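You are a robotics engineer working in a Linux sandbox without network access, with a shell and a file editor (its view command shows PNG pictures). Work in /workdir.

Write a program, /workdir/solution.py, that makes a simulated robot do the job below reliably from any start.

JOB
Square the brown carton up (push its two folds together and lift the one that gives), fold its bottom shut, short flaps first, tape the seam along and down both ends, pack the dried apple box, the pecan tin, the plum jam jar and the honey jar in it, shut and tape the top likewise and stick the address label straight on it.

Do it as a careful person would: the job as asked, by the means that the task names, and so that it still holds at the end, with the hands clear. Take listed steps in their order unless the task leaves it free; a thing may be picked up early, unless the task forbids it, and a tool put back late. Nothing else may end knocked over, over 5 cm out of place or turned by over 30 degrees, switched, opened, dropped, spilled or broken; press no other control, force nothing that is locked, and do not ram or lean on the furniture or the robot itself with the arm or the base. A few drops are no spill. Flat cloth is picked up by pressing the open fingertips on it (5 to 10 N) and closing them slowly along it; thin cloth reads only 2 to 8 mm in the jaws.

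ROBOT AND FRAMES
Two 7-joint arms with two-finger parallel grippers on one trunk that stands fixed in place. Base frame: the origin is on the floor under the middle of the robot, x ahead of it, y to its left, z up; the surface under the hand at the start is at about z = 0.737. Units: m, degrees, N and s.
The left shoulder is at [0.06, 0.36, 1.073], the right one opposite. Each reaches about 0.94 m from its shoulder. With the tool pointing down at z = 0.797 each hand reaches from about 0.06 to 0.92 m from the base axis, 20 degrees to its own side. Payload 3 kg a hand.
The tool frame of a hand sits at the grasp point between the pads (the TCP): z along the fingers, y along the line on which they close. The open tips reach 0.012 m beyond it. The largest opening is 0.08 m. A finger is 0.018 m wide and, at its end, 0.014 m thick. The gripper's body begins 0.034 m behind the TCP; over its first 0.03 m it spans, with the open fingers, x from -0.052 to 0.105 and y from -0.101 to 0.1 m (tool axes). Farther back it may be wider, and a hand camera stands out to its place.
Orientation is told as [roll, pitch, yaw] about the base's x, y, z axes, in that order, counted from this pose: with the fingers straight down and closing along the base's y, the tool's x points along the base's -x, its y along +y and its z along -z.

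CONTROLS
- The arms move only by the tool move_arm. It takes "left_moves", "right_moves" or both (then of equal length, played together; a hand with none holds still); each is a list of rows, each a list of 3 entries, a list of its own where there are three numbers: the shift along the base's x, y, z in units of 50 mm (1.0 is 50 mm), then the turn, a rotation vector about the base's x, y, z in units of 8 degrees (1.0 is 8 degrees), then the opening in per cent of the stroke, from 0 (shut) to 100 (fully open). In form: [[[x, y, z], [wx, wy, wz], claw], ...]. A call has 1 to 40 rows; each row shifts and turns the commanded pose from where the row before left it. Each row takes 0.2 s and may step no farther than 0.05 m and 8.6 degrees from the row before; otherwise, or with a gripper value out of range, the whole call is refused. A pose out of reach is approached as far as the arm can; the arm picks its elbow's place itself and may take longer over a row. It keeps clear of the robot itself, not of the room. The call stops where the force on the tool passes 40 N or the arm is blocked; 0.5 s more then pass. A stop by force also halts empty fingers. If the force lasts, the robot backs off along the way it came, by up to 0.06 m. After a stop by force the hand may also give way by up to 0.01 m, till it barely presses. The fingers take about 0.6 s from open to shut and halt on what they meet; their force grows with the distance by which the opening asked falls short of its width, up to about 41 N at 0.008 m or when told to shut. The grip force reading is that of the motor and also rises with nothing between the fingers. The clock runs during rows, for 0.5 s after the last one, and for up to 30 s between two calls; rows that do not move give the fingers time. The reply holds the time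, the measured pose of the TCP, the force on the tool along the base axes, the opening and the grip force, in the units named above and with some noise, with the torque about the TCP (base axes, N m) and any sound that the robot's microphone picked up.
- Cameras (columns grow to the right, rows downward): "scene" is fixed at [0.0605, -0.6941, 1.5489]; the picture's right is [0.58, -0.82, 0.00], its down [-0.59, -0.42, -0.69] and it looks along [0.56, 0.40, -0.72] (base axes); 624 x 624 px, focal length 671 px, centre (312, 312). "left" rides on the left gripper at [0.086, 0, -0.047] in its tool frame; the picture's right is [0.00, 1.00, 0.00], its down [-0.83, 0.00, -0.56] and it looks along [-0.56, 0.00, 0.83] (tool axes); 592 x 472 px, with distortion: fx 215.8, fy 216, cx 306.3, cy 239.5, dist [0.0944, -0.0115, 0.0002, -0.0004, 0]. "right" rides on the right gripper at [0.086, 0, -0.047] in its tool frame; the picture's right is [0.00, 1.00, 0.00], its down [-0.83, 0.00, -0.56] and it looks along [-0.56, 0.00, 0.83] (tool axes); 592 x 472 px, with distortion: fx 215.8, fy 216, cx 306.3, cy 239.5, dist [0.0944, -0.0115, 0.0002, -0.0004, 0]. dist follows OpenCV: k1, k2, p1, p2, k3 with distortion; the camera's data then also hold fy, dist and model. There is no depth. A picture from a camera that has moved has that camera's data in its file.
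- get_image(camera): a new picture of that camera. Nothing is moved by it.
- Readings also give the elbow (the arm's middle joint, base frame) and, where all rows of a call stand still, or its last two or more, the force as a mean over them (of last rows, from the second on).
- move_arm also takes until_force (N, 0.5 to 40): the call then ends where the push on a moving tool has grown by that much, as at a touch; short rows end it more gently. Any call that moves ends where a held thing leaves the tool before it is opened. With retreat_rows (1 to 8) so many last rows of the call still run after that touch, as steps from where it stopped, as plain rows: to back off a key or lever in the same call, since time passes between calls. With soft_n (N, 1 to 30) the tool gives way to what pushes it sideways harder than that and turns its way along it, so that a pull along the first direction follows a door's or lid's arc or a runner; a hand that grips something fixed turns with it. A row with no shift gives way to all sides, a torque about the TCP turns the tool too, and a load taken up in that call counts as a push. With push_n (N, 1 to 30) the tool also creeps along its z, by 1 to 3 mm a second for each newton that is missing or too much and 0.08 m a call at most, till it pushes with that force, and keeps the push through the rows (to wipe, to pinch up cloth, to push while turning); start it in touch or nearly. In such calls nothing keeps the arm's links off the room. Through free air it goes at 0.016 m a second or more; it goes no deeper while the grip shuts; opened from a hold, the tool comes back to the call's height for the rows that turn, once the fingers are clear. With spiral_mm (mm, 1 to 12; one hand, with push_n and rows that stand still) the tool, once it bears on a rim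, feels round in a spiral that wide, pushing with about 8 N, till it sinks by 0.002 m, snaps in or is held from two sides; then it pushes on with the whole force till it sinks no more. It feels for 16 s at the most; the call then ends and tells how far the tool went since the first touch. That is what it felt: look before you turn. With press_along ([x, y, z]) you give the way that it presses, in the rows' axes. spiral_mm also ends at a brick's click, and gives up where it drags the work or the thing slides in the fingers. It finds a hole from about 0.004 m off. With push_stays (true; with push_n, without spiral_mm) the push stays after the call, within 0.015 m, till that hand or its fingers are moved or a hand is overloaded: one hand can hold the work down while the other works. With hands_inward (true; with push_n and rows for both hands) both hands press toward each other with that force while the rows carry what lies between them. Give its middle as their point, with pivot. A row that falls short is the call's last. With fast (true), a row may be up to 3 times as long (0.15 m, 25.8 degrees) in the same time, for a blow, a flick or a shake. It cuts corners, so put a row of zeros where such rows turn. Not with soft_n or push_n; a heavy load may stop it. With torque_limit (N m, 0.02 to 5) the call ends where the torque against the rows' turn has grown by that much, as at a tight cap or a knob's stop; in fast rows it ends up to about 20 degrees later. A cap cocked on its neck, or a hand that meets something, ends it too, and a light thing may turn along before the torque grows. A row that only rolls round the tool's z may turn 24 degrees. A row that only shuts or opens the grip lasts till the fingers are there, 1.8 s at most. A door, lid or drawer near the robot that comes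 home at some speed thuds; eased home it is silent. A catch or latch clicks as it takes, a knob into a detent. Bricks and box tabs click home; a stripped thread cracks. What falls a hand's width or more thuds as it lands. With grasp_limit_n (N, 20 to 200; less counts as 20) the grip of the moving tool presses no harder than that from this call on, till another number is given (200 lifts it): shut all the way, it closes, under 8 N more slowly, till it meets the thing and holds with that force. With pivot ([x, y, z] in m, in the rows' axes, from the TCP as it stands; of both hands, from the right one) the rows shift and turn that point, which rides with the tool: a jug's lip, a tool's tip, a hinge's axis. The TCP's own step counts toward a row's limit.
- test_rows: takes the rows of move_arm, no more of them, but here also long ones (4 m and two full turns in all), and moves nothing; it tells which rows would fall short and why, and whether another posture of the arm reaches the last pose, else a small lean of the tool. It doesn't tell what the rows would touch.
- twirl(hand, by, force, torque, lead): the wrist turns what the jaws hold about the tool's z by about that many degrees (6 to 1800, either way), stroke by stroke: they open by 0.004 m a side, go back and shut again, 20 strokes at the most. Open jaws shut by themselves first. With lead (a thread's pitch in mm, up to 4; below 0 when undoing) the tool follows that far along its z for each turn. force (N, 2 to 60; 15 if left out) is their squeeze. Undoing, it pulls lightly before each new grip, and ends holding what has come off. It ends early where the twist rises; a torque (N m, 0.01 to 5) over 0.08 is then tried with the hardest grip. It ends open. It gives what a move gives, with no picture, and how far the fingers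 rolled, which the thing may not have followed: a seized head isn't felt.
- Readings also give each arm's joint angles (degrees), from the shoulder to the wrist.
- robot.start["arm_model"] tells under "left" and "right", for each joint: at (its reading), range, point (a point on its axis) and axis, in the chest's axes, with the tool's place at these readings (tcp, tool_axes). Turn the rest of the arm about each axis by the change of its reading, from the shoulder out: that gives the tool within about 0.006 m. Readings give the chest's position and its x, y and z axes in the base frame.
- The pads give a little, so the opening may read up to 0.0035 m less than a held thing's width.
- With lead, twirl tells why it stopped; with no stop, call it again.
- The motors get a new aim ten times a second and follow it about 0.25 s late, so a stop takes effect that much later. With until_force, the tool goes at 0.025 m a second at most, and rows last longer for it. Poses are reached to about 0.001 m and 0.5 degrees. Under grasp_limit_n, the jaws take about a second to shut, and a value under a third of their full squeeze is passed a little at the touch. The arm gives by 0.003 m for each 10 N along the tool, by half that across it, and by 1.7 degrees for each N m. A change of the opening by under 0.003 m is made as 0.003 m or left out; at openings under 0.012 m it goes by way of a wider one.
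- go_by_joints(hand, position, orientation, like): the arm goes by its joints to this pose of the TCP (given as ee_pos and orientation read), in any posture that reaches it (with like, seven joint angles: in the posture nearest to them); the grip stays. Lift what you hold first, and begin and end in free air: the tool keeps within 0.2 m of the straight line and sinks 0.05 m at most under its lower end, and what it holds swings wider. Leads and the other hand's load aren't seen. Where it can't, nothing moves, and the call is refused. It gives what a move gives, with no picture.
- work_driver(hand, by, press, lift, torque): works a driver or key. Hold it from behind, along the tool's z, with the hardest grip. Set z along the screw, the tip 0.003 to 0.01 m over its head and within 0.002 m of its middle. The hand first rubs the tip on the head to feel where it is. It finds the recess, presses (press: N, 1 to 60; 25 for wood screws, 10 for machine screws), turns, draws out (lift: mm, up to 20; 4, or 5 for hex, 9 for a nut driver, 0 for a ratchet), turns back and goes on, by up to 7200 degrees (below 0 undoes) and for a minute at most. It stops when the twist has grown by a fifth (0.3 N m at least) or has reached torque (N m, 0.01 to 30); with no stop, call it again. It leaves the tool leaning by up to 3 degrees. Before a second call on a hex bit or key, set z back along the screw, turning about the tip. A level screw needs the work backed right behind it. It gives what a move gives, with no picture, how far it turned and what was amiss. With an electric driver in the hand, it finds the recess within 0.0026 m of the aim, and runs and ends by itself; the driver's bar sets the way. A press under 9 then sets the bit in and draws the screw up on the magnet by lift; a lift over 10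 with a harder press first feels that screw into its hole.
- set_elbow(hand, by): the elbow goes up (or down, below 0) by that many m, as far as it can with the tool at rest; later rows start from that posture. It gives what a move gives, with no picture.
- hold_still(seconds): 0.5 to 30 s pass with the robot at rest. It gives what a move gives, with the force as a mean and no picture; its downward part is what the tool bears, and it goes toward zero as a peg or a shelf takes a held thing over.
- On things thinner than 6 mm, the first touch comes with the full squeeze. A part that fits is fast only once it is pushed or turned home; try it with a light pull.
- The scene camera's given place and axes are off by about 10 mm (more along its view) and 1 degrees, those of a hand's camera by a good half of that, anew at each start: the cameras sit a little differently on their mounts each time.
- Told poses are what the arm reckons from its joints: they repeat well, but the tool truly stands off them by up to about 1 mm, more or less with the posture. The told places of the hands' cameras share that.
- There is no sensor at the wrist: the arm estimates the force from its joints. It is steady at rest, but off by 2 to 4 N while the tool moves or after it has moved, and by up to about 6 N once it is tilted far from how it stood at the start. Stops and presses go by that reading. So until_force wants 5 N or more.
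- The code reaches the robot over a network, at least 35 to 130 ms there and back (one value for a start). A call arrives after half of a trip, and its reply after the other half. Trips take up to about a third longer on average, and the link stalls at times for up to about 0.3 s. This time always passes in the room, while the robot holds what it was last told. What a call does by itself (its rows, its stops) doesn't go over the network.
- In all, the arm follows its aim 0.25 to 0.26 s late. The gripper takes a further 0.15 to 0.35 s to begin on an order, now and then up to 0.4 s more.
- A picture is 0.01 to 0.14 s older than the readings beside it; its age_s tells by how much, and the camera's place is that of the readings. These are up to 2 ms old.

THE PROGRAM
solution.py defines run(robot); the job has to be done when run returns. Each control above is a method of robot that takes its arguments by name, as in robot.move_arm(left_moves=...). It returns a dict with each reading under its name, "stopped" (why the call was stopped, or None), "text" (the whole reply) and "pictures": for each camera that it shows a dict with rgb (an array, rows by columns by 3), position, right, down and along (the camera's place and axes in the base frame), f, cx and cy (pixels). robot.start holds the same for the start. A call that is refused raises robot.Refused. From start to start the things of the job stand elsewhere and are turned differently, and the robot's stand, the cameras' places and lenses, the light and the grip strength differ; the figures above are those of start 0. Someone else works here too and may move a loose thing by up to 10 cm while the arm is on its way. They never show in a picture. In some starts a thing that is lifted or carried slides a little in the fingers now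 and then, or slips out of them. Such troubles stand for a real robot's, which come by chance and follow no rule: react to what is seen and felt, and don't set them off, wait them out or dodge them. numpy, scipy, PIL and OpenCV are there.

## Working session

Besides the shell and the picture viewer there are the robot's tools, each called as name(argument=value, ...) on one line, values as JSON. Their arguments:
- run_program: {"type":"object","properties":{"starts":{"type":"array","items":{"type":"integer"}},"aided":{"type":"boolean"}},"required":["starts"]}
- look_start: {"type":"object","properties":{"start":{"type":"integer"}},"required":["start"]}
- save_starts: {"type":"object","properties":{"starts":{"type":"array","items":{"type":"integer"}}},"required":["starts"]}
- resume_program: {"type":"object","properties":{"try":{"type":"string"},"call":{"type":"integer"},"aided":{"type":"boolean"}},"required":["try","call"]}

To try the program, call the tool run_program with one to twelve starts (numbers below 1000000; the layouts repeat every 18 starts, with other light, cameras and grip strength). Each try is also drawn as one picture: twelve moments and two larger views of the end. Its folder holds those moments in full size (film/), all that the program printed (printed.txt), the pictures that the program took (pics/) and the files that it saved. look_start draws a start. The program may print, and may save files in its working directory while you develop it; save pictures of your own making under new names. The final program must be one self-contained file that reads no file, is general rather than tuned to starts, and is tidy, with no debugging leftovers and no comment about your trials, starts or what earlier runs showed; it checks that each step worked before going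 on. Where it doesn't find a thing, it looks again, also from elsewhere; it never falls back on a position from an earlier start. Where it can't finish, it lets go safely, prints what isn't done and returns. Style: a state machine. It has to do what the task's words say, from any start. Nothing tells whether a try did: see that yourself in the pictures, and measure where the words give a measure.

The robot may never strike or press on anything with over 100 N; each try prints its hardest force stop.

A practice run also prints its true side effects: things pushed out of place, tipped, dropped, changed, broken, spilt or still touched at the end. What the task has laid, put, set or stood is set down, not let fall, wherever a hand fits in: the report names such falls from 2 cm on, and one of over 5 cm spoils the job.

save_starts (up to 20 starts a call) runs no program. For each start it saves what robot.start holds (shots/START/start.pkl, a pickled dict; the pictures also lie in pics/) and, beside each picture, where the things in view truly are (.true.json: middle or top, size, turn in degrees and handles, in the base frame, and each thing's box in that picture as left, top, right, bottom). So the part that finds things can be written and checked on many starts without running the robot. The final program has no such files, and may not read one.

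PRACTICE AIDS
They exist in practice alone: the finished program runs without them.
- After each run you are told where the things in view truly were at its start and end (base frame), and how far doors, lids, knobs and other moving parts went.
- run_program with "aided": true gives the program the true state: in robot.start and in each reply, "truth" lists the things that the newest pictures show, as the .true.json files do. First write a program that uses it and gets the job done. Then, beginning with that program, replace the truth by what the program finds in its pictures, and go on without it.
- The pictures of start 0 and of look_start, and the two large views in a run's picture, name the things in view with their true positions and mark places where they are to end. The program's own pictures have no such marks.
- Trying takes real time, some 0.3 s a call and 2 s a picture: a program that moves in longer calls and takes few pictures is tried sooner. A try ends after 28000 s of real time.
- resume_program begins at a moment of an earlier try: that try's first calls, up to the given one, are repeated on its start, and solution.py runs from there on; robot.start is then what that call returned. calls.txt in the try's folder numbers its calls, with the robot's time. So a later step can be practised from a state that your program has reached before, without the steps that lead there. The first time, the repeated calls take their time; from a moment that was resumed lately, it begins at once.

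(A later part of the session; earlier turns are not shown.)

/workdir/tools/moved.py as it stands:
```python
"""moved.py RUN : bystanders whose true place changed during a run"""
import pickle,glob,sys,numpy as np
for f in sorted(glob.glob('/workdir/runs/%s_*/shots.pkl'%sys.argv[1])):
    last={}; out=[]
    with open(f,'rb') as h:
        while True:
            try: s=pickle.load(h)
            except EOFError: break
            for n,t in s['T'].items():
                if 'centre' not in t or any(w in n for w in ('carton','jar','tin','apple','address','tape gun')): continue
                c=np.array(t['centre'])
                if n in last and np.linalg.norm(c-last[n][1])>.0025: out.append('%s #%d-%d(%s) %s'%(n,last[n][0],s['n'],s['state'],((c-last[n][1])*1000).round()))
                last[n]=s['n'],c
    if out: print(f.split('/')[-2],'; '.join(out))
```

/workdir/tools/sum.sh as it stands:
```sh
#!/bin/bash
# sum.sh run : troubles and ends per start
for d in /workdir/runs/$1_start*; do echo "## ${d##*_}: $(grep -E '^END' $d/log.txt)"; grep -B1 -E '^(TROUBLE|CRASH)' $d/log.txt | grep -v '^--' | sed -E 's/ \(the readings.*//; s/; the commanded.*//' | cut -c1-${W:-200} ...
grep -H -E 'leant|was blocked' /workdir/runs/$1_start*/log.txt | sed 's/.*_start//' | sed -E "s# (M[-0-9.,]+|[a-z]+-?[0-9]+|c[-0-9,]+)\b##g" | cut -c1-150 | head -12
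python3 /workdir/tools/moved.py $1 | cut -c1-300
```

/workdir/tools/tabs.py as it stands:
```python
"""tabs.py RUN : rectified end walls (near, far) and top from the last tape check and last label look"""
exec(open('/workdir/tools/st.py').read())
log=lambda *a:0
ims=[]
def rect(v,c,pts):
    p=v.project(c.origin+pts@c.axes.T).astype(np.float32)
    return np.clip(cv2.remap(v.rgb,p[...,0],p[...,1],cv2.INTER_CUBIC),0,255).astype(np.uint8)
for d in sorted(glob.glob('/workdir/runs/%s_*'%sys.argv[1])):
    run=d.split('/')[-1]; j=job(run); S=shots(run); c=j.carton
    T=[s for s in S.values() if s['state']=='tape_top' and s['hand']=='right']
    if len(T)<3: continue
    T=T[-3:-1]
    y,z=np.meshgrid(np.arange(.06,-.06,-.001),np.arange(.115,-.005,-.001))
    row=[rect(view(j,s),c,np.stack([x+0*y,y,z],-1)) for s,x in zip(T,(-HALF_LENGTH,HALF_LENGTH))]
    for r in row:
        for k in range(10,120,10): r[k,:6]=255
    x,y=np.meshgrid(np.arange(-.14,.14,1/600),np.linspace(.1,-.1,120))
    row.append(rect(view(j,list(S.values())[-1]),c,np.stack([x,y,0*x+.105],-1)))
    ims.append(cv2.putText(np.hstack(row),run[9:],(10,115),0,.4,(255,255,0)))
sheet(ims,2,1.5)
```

run_program(starts=[1108,1111,1112,1113,1115,1116,1117,1118,1119,1120], aided=true)

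```text
start 1108: the program ran to its end; ended at 1188 s after 593 calls; force stops 0; side effects: none; picture: runs/085_start1108/film.png
truly, at the start (base frame, m): brown carton middle [0.584, -0.123, 0.741], turned -82.0 degrees; dried apple box middle [0.407, 0.28, 0.756], turned 69.0 degrees; brown carton inside top [0.54, -0.13, 0.828], turned -82.0 degrees; pecan tin middle [0.498, 0.174, 0.754], turned 19.0 degrees; plum jam jar middle [0.558, 0.079, 0.768], turned -99.0 degrees; honey jar middle [0.379, 0.094, 0.768], turned -7.0 degrees; address label middle [0.611, 0.208, 0.815], turned -98.0 degrees; brown carton left wall middle [0.579, -0.088, 0.748], turned to 2.0 degrees (shut 90.0, open 0.0); brown carton left bottom flap middle [0.49, -0.102, 0.748], turned to 0.0 degrees (shut 90.0, open 0.0); brown carton front bottom flap middle [0.491, -0.137, 0.741], turned to 0.0 degrees (shut 90.0, open 0.0); brown carton left top flap middle [0.668, -0.075, 0.748], turned to 0.0 degrees (shut 90.0, open 0.0); brown carton front top flap middle [0.677, -0.109, 0.741], turned to 0.0 degrees (shut 90.0, open 0.0); brown carton back wall middle [0.609, -0.291, 0.751], turned to 178.0 degrees (shut 90.0, open 0.0); brown carton back bottom flap middle [0.516, -0.305, 0.751], turned to 0.0 degrees (shut 90.0, open 0.0); brown carton back top flap middle [0.702, -0.278, 0.751], turned to 0.0 degrees (shut 90.0, open 0.0); brown carton right wall middle [0.614, -0.326, 0.744], turned to 2.0 degrees (shut 90.0, open 0.0)
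truly, at the end (base frame, m): brown carton middle [0.558, -0.298, 0.792], turned -172.0 degrees; address label middle [0.543, -0.168, 0.844], turned -82.0 degrees; strainer hopper middle [0.572, 0.61, 0.775], turned -85.0 degrees
truly, parts that move: brown carton left wall turns from 90 (shut) to 0 (open) degrees: 2 at the start, 2 to 135 on the way, 87.9 at the end; brown carton left bottom flap turns from 90 (shut) to 0 (open) degrees: 0 at the start, 0 to 146.3 on the way, 89.7 at the end; brown carton front bottom flap turns from 90 (shut) to 0 (open) degrees: 0 at the start, 0 to 90.3 on the way, 90 at the end; brown carton left top flap turns from 90 (shut) to 0 (open) degrees: 0 at the start, -0.5 to 131.4 on the way, 90 at the end; brown carton front top flap turns from 90 (shut) to 0 (open) degrees: 0 at the start, -85.6 to 90.3 on the way, 90.2 at the end; brown carton back wall turns from 90 (shut) to 0 (open) degrees: 178 at the start, 45 to 178 on the way, 92.1 at the end; brown carton back bottom flap turns from 90 (shut) to 0 (open) degrees: 0 at the start, 0 to 90.3 on the way, 90 at the end; brown carton back top flap turns from 90 (shut) to 0 (open) degrees: 0 at the start, -5.6 to 90.3 on the way, 90.2 at the end
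The carton is packed, taped and labelled.

start 1111: the program ran to its end; ended at 1312 s after 652 calls; force stops 0; side effects: none; picture: runs/085_start1111/film.png
truly, at the start (base frame, m): brown carton middle [0.572, -0.183, 0.746], turned -86.0 degrees; dried apple box middle [0.519, 0.202, 0.761], turned 134.0 degrees; brown carton inside top [0.528, -0.186, 0.833], turned -86.0 degrees; pecan tin middle [0.635, 0.152, 0.759], turned 81.0 degrees; plum jam jar middle [0.611, 0.031, 0.773], turned 94.0 degrees; honey jar middle [0.524, 0.056, 0.773], turned -103.0 degrees; address label middle [0.77, 0.13, 0.82], turned -104.0 degrees; brown carton left bottom flap middle [0.48, -0.154, 0.753], turned to 0.0 degrees (shut 90.0, open 0.0); brown carton left wall middle [0.57, -0.148, 0.753], turned to 2.0 degrees (shut 90.0, open 0.0); brown carton front bottom flap middle [0.479, -0.189, 0.746], turned to 0.0 degrees (shut 90.0, open 0.0); brown carton back wall middle [0.584, -0.352, 0.756], turned to 178.0 degrees (shut 90.0, open 0.0); brown carton back bottom flap middle [0.491, -0.359, 0.756], turned to 0.0 degrees (shut 90.0, open 0.0); brown carton left top flap middle [0.66, -0.141, 0.753], turned to 0.0 degrees (shut 90.0, open 0.0); brown carton front top flap middle [0.666, -0.176, 0.746], turned to 0.0 degrees (shut 90.0, open 0.0); brown carton back top flap middle [0.678, -0.345, 0.756], turned to 0.0 degrees (shut 90.0, open 0.0); label feeder middle [0.795, 0.123, 0.782], turned -104.0 degrees
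truly, at the end (base frame, m): brown carton middle [0.568, -0.385, 0.797], turned 179.0 degrees; address label middle [0.572, -0.254, 0.849], turned -91.0 degrees; brown carton front top flap middle [0.569, -0.342, 0.847], turned to 90.2 degrees (shut 90.0, open 0.0); brown carton right top flap middle [0.487, -0.296, 0.844], turned to 90.0 degrees (shut 90.0, open 0.0); red tape gun middle [0.663, -0.609, 0.773], turned -4.0 degrees
truly, parts that move: brown carton left bottom flap turns from 90 (shut) to 0 (open) degrees: 0 at the start, 0 to 146.5 on the way, 89.7 at the end; brown carton left wall turns from 90 (shut) to 0 (open) degrees: 2 at the start, 2 to 135 on the way, 87.8 at the end; brown carton front bottom flap turns from 90 (shut) to 0 (open) degrees: 0 at the start, 0 to 90.3 on the way, 90 at the end; brown carton back wall turns from 90 (shut) to 0 (open) degrees: 178 at the start, 45 to 178 on the way, 92.2 at the end; brown carton back bottom flap turns from 90 (shut) to 0 (open) degrees: 0 at the start, 0 to 90.3 on the way, 90 at the end; brown carton left top flap turns from 90 (shut) to 0 (open) degrees: 0 at the start, -1.1 to 131.9 on the way, 90 at the end; brown carton front top flap turns from 90 (shut) to 0 (open) degrees: 0 at the start, -85.9 to 90.3 on the way, 90.2 at the end; brown carton back top flap turns from 90 (shut) to 0 (open) degrees: 0 at the start, -5.8 to 90.3 on the way, 90.2 at the end
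Trying to tape the bottom: stopped in row 6 (right hand): the held thing left the tool; the commanded pose is now the measured one
Trying to tape the bottom: stopped in row 20 (right hand): the held thing left the tool; the commanded pose is now the measured one
The carton is packed, taped and labelled.

start 1112: the program ran to its end; ended at 1295 s after 616 calls; force stops 0; side effects: none; picture: runs/085_start1112/film.png
truly, at the start (base frame, m): brown carton middle [0.48, -0.347, 0.746], turned -83.0 degrees; dried apple box middle [0.462, 0.089, 0.762], turned -113.0 degrees; brown carton inside top [0.436, -0.353, 0.833], turned -83.0 degrees; pecan tin middle [0.577, -0.002, 0.76], turned 118.0 degrees; plum jam jar middle [0.489, -0.14, 0.773], turned -73.0 degrees; honey jar middle [0.435, -0.057, 0.773], turned -179.0 degrees; address label middle [0.701, -0.041, 0.82], turned -99.0 degrees; brown carton back wall middle [0.5, -0.516, 0.756], turned to 178.0 degrees (shut 90.0, open 0.0); brown carton back bottom flap middle [0.407, -0.527, 0.756], turned to 0.0 degrees (shut 90.0, open 0.0); brown carton front bottom flap middle [0.387, -0.358, 0.746], turned to 0.0 degrees (shut 90.0, open 0.0); brown carton left wall middle [0.476, -0.312, 0.753], turned to 2.0 degrees (shut 90.0, open 0.0); brown carton right bottom flap middle [0.415, -0.562, 0.749], turned to -0.0 degrees (shut 90.0, open 0.0); brown carton back top flap middle [0.594, -0.504, 0.756], turned to 0.0 degrees (shut 90.0, open 0.0); brown carton left bottom flap middle [0.386, -0.323, 0.753], turned to 0.0 degrees (shut 90.0, open 0.0); brown carton front top flap middle [0.573, -0.336, 0.746], turned to 0.0 degrees (shut 90.0, open 0.0); brown carton left top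 flap middle [0.565, -0.301, 0.753], turned to 0.0 degrees (shut 90.0, open 0.0)
truly, at the end (base frame, m): brown carton middle [0.503, -0.479, 0.797], turned -178.0 degrees; address label middle [0.499, -0.349, 0.85], turned -88.0 degrees; brown carton front top flap middle [0.502, -0.436, 0.848], turned to 90.2 degrees (shut 90.0, open 0.0); brown carton right top flap middle [0.418, -0.394, 0.844], turned to 90.0 degrees (shut 90.0, open 0.0); brown carton right wall middle [0.375, -0.397, 0.797], turned to 87.8 degrees (shut 90.0, open 0.0); brown carton back top flap middle [0.492, -0.349, 0.848], turned to 90.2 degrees (shut 90.0, open 0.0); red tape gun middle [0.588, -0.706, 0.774], turned -1.0 degrees; brown carton left top flap middle [0.576, -0.391, 0.844], turned to 90.0 degrees (shut 90.0, open 0.0)
truly, parts that move: brown carton back wall turns from 90 (shut) to 0 (open) degrees: 178 at the start, 45 to 178 on the way, 92.2 at the end; brown carton back bottom flap turns from 90 (shut) to 0 (open) degrees: 0 at the start, 0 to 90.3 on the way, 90 at the end; brown carton front bottom flap turns from 90 (shut) to 0 (open) degrees: 0 at the start, -0.1 to 90.3 on the way, 90 at the end; brown carton left wall turns from 90 (shut) to 0 (open) degrees: 2 at the start, 2 to 135 on the way, 87.8 at the end; brown carton right bottom flap turns from 90 (shut) to 0 (open) degrees: -0 at the start, -0 to 145.4 on the way, 89.7 at the end; brown carton back top flap turns from 90 (shut) to 0 (open) degrees: 0 at the start, -5.6 to 90.3 on the way, 90.2 at the end; brown carton left bottom flap turns from 90 (shut) to 0 (open) degrees: 0 at the start, 0 to 146.9 on the way, 89.7 at the end; brown carton front top flap turns from 90 (shut) to 0 (open) degrees: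 0 at the start, -86.8 to 90.3 on the way, 90.2 at the end
The carton is packed, taped and labelled.

start 1113: the program ran to its end; ended at 1306 s after 639 calls; force stops 0; side effects: none; picture: runs/085_start1113/film.png
truly, at the start (base frame, m): brown carton middle [0.733, -0.28, 0.733], turned -114.0 degrees; dried apple box middle [0.571, 0.111, 0.748], turned -20.0 degrees; brown carton inside top [0.692, -0.261, 0.82], turned -114.0 degrees; pecan tin middle [0.714, 0.053, 0.746], turned -134.0 degrees; plum jam jar middle [0.881, -0.159, 0.76], turned -37.0 degrees; honey jar middle [0.576, -0.004, 0.76], turned -103.0 degrees; address label middle [0.837, 0.005, 0.807], turned -79.0 degrees; brown carton back bottom flap middle [0.577, -0.396, 0.743], turned to 0.0 degrees (shut 90.0, open 0.0); brown carton right bottom flap middle [0.566, -0.429, 0.736], turned to -0.0 degrees (shut 90.0, open 0.0); brown carton front bottom flap middle [0.647, -0.241, 0.733], turned to 0.0 degrees (shut 90.0, open 0.0); brown carton left bottom flap middle [0.665, -0.21, 0.74], turned to 0.0 degrees (shut 90.0, open 0.0); brown carton back wall middle [0.662, -0.434, 0.743], turned to 178.0 degrees (shut 90.0, open 0.0); brown carton right wall middle [0.648, -0.467, 0.736], turned to 2.0 degrees (shut 90.0, open 0.0); brown carton left wall middle [0.747, -0.248, 0.74], turned to 2.0 degrees (shut 90.0, open 0.0)
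truly, at the end (base frame, m): brown carton middle [0.632, -0.335, 0.784], turned 178.0 degrees; address label middle [0.639, -0.205, 0.836], turned -92.0 degrees
truly, parts that move: brown carton back bottom flap turns from 90 (shut) to 0 (open) degrees: 0 at the start, 0 to 90.3 on the way, 90 at the end; brown carton right bottom flap turns from 90 (shut) to 0 (open) degrees: -0 at the start, -0 to 145.1 on the way, 89.7 at the end; brown carton front bottom flap turns from 90 (shut) to 0 (open) degrees: 0 at the start, 0 to 90.3 on the way, 90 at the end; brown carton left bottom flap turns from 90 (shut) to 0 (open) degrees: 0 at the start, 0 to 147.3 on the way, 89.7 at the end; brown carton back wall turns from 90 (shut) to 0 (open) degrees: 178 at the start, 45 to 178 on the way, 92.2 at the end; brown carton right wall turns from 90 (shut) to 0 (open) degrees: 2 at the start, 2 to 135 on the way, 87.8 at the end; brown carton left wall turns from 90 (shut) to 0 (open) degrees: 2 at the start, 2 to 135 on the way, 87.8 at the end; brown carton back top flap turns from 90 (shut) to 0 (open) degrees: 0 at the start, -5.9 to 90.3 on the way, 90.2 at the end
The carton is packed, taped and labelled.

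start 1115: the program ran to its end; ended at 1254 s after 624 calls; force stops 0; side effects: none; picture: runs/085_start1115/film.png
truly, at the start (base frame, m): brown carton middle [0.495, -0.173, 0.733], turned -94.0 degrees; dried apple box middle [0.4, 0.125, 0.749], turned -91.0 degrees; brown carton inside top [0.451, -0.17, 0.82], turned -94.0 degrees; pecan tin middle [0.503, 0.151, 0.747], turned -2.0 degrees; plum jam jar middle [0.503, 0.234, 0.76], turned -37.0 degrees; honey jar middle [0.397, 0.006, 0.76], turned 71.0 degrees; address label middle [0.616, 0.051, 0.807], turned -90.0 degrees; brown carton back wall middle [0.484, -0.342, 0.743], turned to 178.0 degrees (shut 90.0, open 0.0); brown carton back top flap middle [0.578, -0.349, 0.743], turned to 0.0 degrees (shut 90.0, open 0.0); brown carton left wall middle [0.497, -0.138, 0.74], turned to 2.0 degrees (shut 90.0, open 0.0); brown carton right wall middle [0.482, -0.378, 0.736], turned to 2.0 degrees (shut 90.0, open 0.0); brown carton back bottom flap middle [0.39, -0.336, 0.743], turned to 0.0 degrees (shut 90.0, open 0.0); brown carton front top flap middle [0.589, -0.179, 0.733], turned to 0.0 degrees (shut 90.0, open 0.0); brown carton left top flap middle [0.587, -0.144, 0.74], turned to 0.0 degrees (shut 90.0, open 0.0); brown carton right top flap middle [0.571, -0.383, 0.736], turned to -0.0 degrees (shut 90.0, open 0.0); brown carton front bottom flap middle [0.401, -0.167, 0.733], turned to 0.0 degrees (shut 90.0, open 0.0)
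truly, at the end (base frame, m): brown carton middle [0.549, -0.336, 0.784], turned -176.0 degrees; address label middle [0.538, -0.208, 0.836], turned -86.0 degrees; red tape gun middle [0.548, -0.616, 0.761], turned 23.0 degrees; strainer hopper middle [0.613, 0.565, 0.768], turned -91.0 degrees
truly, parts that move: brown carton back wall turns from 90 (shut) to 0 (open) degrees: 178 at the start, 45 to 178 on the way, 92.2 at the end; brown carton back top flap turns from 90 (shut) to 0 (open) degrees: 0 at the start, -5.9 to 90.3 on the way, 90.2 at the end; brown carton left wall turns from 90 (shut) to 0 (open) degrees: 2 at the start, 2 to 135 on the way, 87.8 at the end; brown carton right wall turns from 90 (shut) to 0 (open) degrees: 2 at the start, 2 to 135 on the way, 87.8 at the end; brown carton back bottom flap turns from 90 (shut) to 0 (open) degrees: 0 at the start, 0 to 90.3 on the way, 90 at the end; brown carton front top flap turns from 90 (shut) to 0 (open) degrees: 0 at the start, -85.5 to 90.3 on the way, 90.2 at the end; brown carton left top flap turns from 90 (shut) to 0 (open) degrees: 0 at the start, -0.5 to 131.8 on the way, 90 at the end; brown carton right top flap turns from 90 (shut) to 0 (open) degrees: -0 at the start, -0.1 to 134.2 on the way, 90 at the end
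Trying to pack the goods: stopped in row 6 (right hand): the held thing left the tool; the commanded pose is now the measured one
Trying to pack the goods: stopped in row 3 (left hand): the held thing left the tool; the commanded pose is now the measured one
The carton is packed, taped and labelled.

start 1116: the program ran to its end; ended at 1173 s after 599 calls; force stops 0; side effects: none; picture: runs/085_start1116/film.png
truly, at the start (base frame, m): brown carton middle [0.626, -0.223, 0.74], turned -100.0 degrees; dried apple box middle [0.572, 0.027, 0.755], turned -103.0 degrees; brown carton inside top [0.582, -0.216, 0.827], turned -100.0 degrees; pecan tin middle [0.679, 0.162, 0.753], turned -87.0 degrees; plum jam jar middle [0.661, 0.062, 0.767], turned 106.0 degrees; honey jar middle [0.492, 0.071, 0.767], turned 81.0 degrees; address label middle [0.788, 0.063, 0.813], turned -72.0 degrees; brown carton back wall middle [0.596, -0.391, 0.75], turned to 178.0 degrees (shut 90.0, open 0.0); brown carton left wall middle [0.632, -0.189, 0.747], turned to 2.0 degrees (shut 90.0, open 0.0); brown carton back bottom flap middle [0.503, -0.374, 0.75], turned to 0.0 degrees (shut 90.0, open 0.0); brown carton front bottom flap middle [0.533, -0.207, 0.74], turned to 0.0 degrees (shut 90.0, open 0.0); brown carton left bottom flap middle [0.543, -0.173, 0.747], turned to 0.0 degrees (shut 90.0, open 0.0); brown carton back top flap middle [0.688, -0.407, 0.75], turned to 0.0 degrees (shut 90.0, open 0.0); brown carton front top flap middle [0.718, -0.24, 0.74], turned to 0.0 degrees (shut 90.0, open 0.0); brown carton left top flap middle [0.72, -0.205, 0.747], turned to 0.0 degrees (shut 90.0, open 0.0); brown carton right wall middle [0.589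, -0.425, 0.743], turned to 2.0 degrees (shut 90.0, open 0.0)
truly, at the end (base frame, m): brown carton middle [0.575, -0.277, 0.79], turned -174.0 degrees; address label middle [0.561, -0.148, 0.843], turned -84.0 degrees; red tape gun middle [0.585, -0.609, 0.767], turned -16.0 degrees
truly, parts that move: brown carton back wall turns from 90 (shut) to 0 (open) degrees: 178 at the start, 45 to 178 on the way, 92.3 at the end; brown carton left wall turns from 90 (shut) to 0 (open) degrees: 2 at the start, 2 to 135 on the way, 87.7 at the end; brown carton back bottom flap turns from 90 (shut) to 0 (open) degrees: 0 at the start, 0 to 90.3 on the way, 90 at the end; brown carton front bottom flap turns from 90 (shut) to 0 (open) degrees: 0 at the start, 0 to 90.3 on the way, 90 at the end; brown carton left bottom flap turns from 90 (shut) to 0 (open) degrees: 0 at the start, 0 to 146.9 on the way, 89.7 at the end; brown carton back top flap turns from 90 (shut) to 0 (open) degrees: 0 at the start, -5.2 to 90.3 on the way, 90.2 at the end; brown carton front top flap turns from 90 (shut) to 0 (open) degrees: 0 at the start, -86.1 to 90.3 on the way, 90.2 at the end; brown carton left top flap turns from 90 (shut) to 0 (open) degrees: 0 at the start, -0.5 to 133.2 on the way, 90 at the end
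The carton is packed, taped and labelled.

start 1117: the program ran to its end; ended at 1194 s after 582 calls; force stops 0; side effects: none; picture: runs/085_start1117/film.png
truly, at the start (base frame, m): brown carton middle [0.588, -0.268, 0.74], turned -81.0 degrees; dried apple box middle [0.553, 0.027, 0.755], turned -87.0 degrees; brown carton inside top [0.544, -0.275, 0.827], turned -81.0 degrees; pecan tin middle [0.668, 0.029, 0.753], turned -162.0 degrees; plum jam jar middle [0.579, -0.08, 0.767], turned 87.0 degrees; honey jar middle [0.465, -0.135, 0.767], turned -51.0 degrees; address label middle [0.849, -0.068, 0.813], turned -77.0 degrees; brown carton back bottom flap middle [0.521, -0.45, 0.75], turned to 0.0 degrees (shut 90.0, open 0.0); brown carton front bottom flap middle [0.495, -0.282, 0.74], turned to 0.0 degrees (shut 90.0, open 0.0); brown carton right bottom flap middle [0.53, -0.484, 0.743], turned to -0.0 degrees (shut 90.0, open 0.0); brown carton left bottom flap middle [0.493, -0.247, 0.747], turned to 0.0 degrees (shut 90.0, open 0.0); brown carton back wall middle [0.614, -0.436, 0.75], turned to 178.0 degrees (shut 90.0, open 0.0); brown carton right wall middle [0.619, -0.471, 0.743], turned to 2.0 degrees (shut 90.0, open 0.0); brown carton left wall middle [0.582, -0.233, 0.747], turned to 2.0 degrees (shut 90.0, open 0.0); brown carton back top flap middle [0.706, -0.422, 0.75], turned to 0.0 degrees (shut 90.0, open 0.0); brown carton front top flap middle [0.68, -0.254, 0.74], turned to 0.0 degrees (shut 90.0, open 0.0)
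truly, at the end (base frame, m): brown carton middle [0.583, -0.35, 0.79], turned 177.0 degrees; address label middle [0.591, -0.224, 0.843], turned -93.0 degrees
truly, parts that move: brown carton back bottom flap turns from 90 (shut) to 0 (open) degrees: 0 at the start, 0 to 90.3 on the way, 90 at the end; brown carton front bottom flap turns from 90 (shut) to 0 (open) degrees: 0 at the start, -0.2 to 90.3 on the way, 90 at the end; brown carton right bottom flap turns from 90 (shut) to 0 (open) degrees: -0 at the start, -0 to 144.9 on the way, 89.7 at the end; brown carton left bottom flap turns from 90 (shut) to 0 (open) degrees: 0 at the start, 0 to 147.4 on the way, 89.7 at the end; brown carton back wall turns from 90 (shut) to 0 (open) degrees: 178 at the start, 45 to 178 on the way, 92.1 at the end; brown carton right wall turns from 90 (shut) to 0 (open) degrees: 2 at the start, 2 to 135 on the way, 87.9 at the end; brown carton left wall turns from 90 (shut) to 0 (open) degrees: 2 at the start, 2 to 135 on the way, 87.9 at the end; brown carton back top flap turns from 90 (shut) to 0 (open) degrees: 0 at the start, -5.9 to 90.3 on the way, 90.2 at the end
The carton is packed, taped and labelled.

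start 1118: the program ran to its end; ended at 1218 s after 598 calls; force stops 0; side effects: none; picture: runs/085_start1118/film.png
truly, at the start (base frame, m): brown carton middle [0.654, -0.03, 0.737], turned -98.0 degrees; dried apple box middle [0.476, 0.25, 0.752], turned -70.0 degrees; brown carton inside top [0.61, -0.024, 0.824], turned -98.0 degrees; pecan tin middle [0.639, 0.345, 0.75], turned -26.0 degrees; plum jam jar middle [0.6, 0.172, 0.764], turned 115.0 degrees; honey jar middle [0.462, 0.143, 0.764], turned -80.0 degrees; address label middle [0.701, 0.204, 0.81], turned -95.0 degrees; brown carton back bottom flap middle [0.538, -0.185, 0.747], turned to 0.0 degrees (shut 90.0, open 0.0); brown carton front bottom flap middle [0.561, -0.017, 0.737], turned to 0.0 degrees (shut 90.0, open 0.0); brown carton left bottom flap middle [0.57, 0.017, 0.744], turned to 0.0 degrees (shut 90.0, open 0.0); brown carton back wall middle [0.631, -0.198, 0.747], turned to 178.0 degrees (shut 90.0, open 0.0); brown carton right bottom flap middle [0.537, -0.221, 0.74], turned to -0.0 degrees (shut 90.0, open 0.0); brown carton left wall middle [0.659, 0.005, 0.744], turned to 2.0 degrees (shut 90.0, open 0.0); brown carton right wall middle [0.626, -0.233, 0.74], turned to 2.0 degrees (shut 90.0, open 0.0); brown carton back top flap middle [0.724, -0.211, 0.747], turned to 0.0 degrees (shut 90.0, open 0.0); brown carton front top flap middle [0.747, -0.043, 0.737], turned to 0.0 degrees (shut 90.0, open 0.0)
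truly, at the end (base frame, m): brown carton middle [0.572, -0.248, 0.788], turned -167.0 degrees; address label middle [0.542, -0.121, 0.84], turned -78.0 degrees
truly, parts that move: brown carton back bottom flap turns from 90 (shut) to 0 (open) degrees: 0 at the start, 0 to 90.3 on the way, 90 at the end; brown carton front bottom flap turns from 90 (shut) to 0 (open) degrees: 0 at the start, -0.1 to 90.3 on the way, 90 at the end; brown carton left bottom flap turns from 90 (shut) to 0 (open) degrees: 0 at the start, 0 to 145.8 on the way, 89.7 at the end; brown carton back wall turns from 90 (shut) to 0 (open) degrees: 178 at the start, 45 to 178 on the way, 92.3 at the end; brown carton right bottom flap turns from 90 (shut) to 0 (open) degrees: -0 at the start, -0 to 146.1 on the way, 89.7 at the end; brown carton left wall turns from 90 (shut) to 0 (open) degrees: 2 at the start, 2 to 135 on the way, 87.7 at the end; brown carton right wall turns from 90 (shut) to 0 (open) degrees: 2 at the start, 2 to 135 on the way, 87.7 at the end; brown carton back top flap turns from 90 (shut) to 0 (open) degrees: 0 at the start, -5.6 to 90.3 on the way, 90.2 at the end
The carton is packed, taped and labelled.

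start 1119: the program ran to its end; ended at 1240 s after 620 calls; force stops 0; side effects: none; picture: runs/085_start1119/film.png
truly, at the start (base frame, m): brown carton middle [0.637, -0.069, 0.734], turned -83.0 degrees; dried apple box middle [0.53, 0.323, 0.749], turned 49.0 degrees; brown carton inside top [0.593, -0.075, 0.821], turned -83.0 degrees; pecan tin middle [0.662, 0.188, 0.747], turned 19.0 degrees; plum jam jar middle [0.627, 0.27, 0.761], turned 92.0 degrees; honey jar middle [0.555, 0.163, 0.761], turned 120.0 degrees; address label middle [0.788, 0.193, 0.807], turned -109.0 degrees; brown carton back bottom flap middle [0.565, -0.25, 0.744], turned to 0.0 degrees (shut 90.0, open 0.0); brown carton front bottom flap middle [0.544, -0.081, 0.734], turned to 0.0 degrees (shut 90.0, open 0.0); brown carton left bottom flap middle [0.543, -0.046, 0.741], turned to 0.0 degrees (shut 90.0, open 0.0); brown carton back wall middle [0.659, -0.238, 0.744], turned to 178.0 degrees (shut 90.0, open 0.0); brown carton left wall middle [0.633, -0.034, 0.741], turned to 2.0 degrees (shut 90.0, open 0.0); brown carton back top flap middle [0.752, -0.226, 0.744], turned to 0.0 degrees (shut 90.0, open 0.0); brown carton front top flap middle [0.73, -0.057, 0.734], turned to 0.0 degrees (shut 90.0, open 0.0); brown carton left top flap middle [0.722, -0.023, 0.741], turned to 0.0 degrees (shut 90.0, open 0.0); strainer hopper middle [0.738, 0.674, 0.768], turned -88.0 degrees
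truly, at the end (base frame, m): brown carton middle [0.587, -0.313, 0.785], turned 173.0 degrees; address label middle [0.6, -0.182, 0.837], turned -97.0 degrees
truly, parts that move: brown carton back bottom flap turns from 90 (shut) to 0 (open) degrees: 0 at the start, 0 to 90.3 on the way, 90 at the end; brown carton front bottom flap turns from 90 (shut) to 0 (open) degrees: 0 at the start, -0.1 to 90.3 on the way, 90 at the end; brown carton left bottom flap turns from 90 (shut) to 0 (open) degrees: 0 at the start, 0 to 146.3 on the way, 89.7 at the end; brown carton back wall turns from 90 (shut) to 0 (open) degrees: 178 at the start, 45 to 178 on the way, 92.3 at the end; brown carton left wall turns from 90 (shut) to 0 (open) degrees: 2 at the start, 2 to 135 on the way, 87.7 at the end; brown carton back top flap turns from 90 (shut) to 0 (open) degrees: 0 at the start, -5.4 to 90.3 on the way, 90.2 at the end; brown carton front top flap turns from 90 (shut) to 0 (open) degrees: 0 at the start, -85.6 to 90.3 on the way, 90.2 at the end; brown carton left top flap turns from 90 (shut) to 0 (open) degrees: 0 at the start, -1 to 135.6 on the way, 90 at the end
The carton is packed, taped and labelled.

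start 1120: the program ran to its end; ended at 1249 s after 628 calls; force stops 0; side effects: none; picture: runs/085_start1120/film.png
truly, at the start (base frame, m): brown carton middle [0.693, -0.065, 0.741], turned -73.0 degrees; dried apple box middle [0.564, 0.147, 0.756], turned -101.0 degrees; brown carton inside top [0.651, -0.078, 0.828], turned -73.0 degrees; pecan tin middle [0.559, 0.279, 0.754], turned -96.0 degrees; plum jam jar middle [0.5, 0.03, 0.768], turned -50.0 degrees; honey jar middle [0.708, 0.142, 0.768], turned 117.0 degrees; address label middle [0.712, 0.281, 0.814], turned -99.0 degrees; label feeder middle [0.737, 0.276, 0.777], turned -99.0 degrees; brown carton left bottom flap middle [0.597, -0.058, 0.748], turned to 0.0 degrees (shut 90.0, open 0.0); brown carton front bottom flap middle [0.604, -0.092, 0.741], turned to 0.0 degrees (shut 90.0, open 0.0); brown carton back bottom flap middle [0.653, -0.255, 0.751], turned to 0.0 degrees (shut 90.0, open 0.0); brown carton right bottom flap middle [0.667, -0.287, 0.744], turned to -0.0 degrees (shut 90.0, open 0.0); brown carton left wall middle [0.683, -0.031, 0.748], turned to 2.0 degrees (shut 90.0, open 0.0); brown carton back wall middle [0.743, -0.228, 0.751], turned to 178.0 degrees (shut 90.0, open 0.0); brown carton left top flap middle [0.769, -0.005, 0.748], turned to 0.0 degrees (shut 90.0, open 0.0); brown carton right wall middle [0.753, -0.261, 0.744], turned to 2.0 degrees (shut 90.0, open 0.0)
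truly, at the end (base frame, m): brown carton middle [0.615, -0.328, 0.792], turned 166.0 degrees; address label middle [0.642, -0.201, 0.844], turned -104.0 degrees
truly, parts that move: brown carton left bottom flap turns from 90 (shut) to 0 (open) degrees: 0 at the start, 0 to 145.8 on the way, 89.7 at the end; brown carton front bottom flap turns from 90 (shut) to 0 (open) degrees: 0 at the start, -0.1 to 90.3 on the way, 90 at the end; brown carton back bottom flap turns from 90 (shut) to 0 (open) degrees: 0 at the start, 0 to 90.3 on the way, 90 at the end; brown carton right bottom flap turns from 90 (shut) to 0 (open) degrees: -0 at the start, -0 to 145.3 on the way, 89.7 at the end; brown carton left wall turns from 90 (shut) to 0 (open) degrees: 2 at the start, 2 to 135 on the way, 87.7 at the end; brown carton back wall turns from 90 (shut) to 0 (open) degrees: 178 at the start, 45 to 178 on the way, 92.3 at the end; brown carton left top flap turns from 90 (shut) to 0 (open) degrees: 0 at the start, -0.2 to 133.8 on the way, 90 at the end; brown carton right wall turns from 90 (shut) to 0 (open) degrees: 2 at the start, 2 to 135 on the way, 87.7 at the end
The carton is packed, taped and labelled.
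```

```bash
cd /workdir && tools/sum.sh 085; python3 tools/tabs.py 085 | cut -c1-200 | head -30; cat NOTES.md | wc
```

```text
## start1108: END press_label t1188 real1432
## start1111: END press_label t1312 real1505
#195 >approach R 651,-549,893 F-1,1,-0 w0 e443 bbf53 fbf53 lw87 c589,-380,881 y0 t90 !! stopped in row 6 (right hand): the held thing left the tool
TROUBLE tape_bottom stopped in row 6 (right hand): the held thing left the tool
#259 >put R 608,-623,986 F0,0,2 w0 e182 lw87 c591,-379,881 y0 t90 !! heard: thud stopped in row 20 (right hand): the held thing left the tool
TROUBLE tape_bottom stopped in row 20 (right hand): the held thing left the tool
## start1112: END press_label t1295 real1558
## start1113: END press_label t1306 real1538
## start1115: END press_label t1254 real1485
#287 >approach R 399,130,925 F0,0,-1 w36 e428  c558,-328,784 y-175 t90 !! stopped in row 6 (right hand): the held thing left the tool
TROUBLE pack stopped in row 6 (right hand): the held thing left the tool
#391 take L 764,163,794 F1,-1,0 w21 ftf-49 lw87 c556,-329,784 y-176 t90 !! stopped in row 3 (left hand): the held thing left the tool
TROUBLE pack stopped in row 3 (left hand): the held thing left the tool
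## start1116: END press_label t1173 real1435
## start1117: END press_label t1194 real1410
## start1118: END press_label t1218 real1458
## start1119: END press_label t1240 real1489
## start1120: END press_label t1249 real1483
1113/log.txt:#387 take R 899,-422,777 F0,-0,-1 !! the right forearm leant on something, up to 4 N 
     83    2123   12230
```

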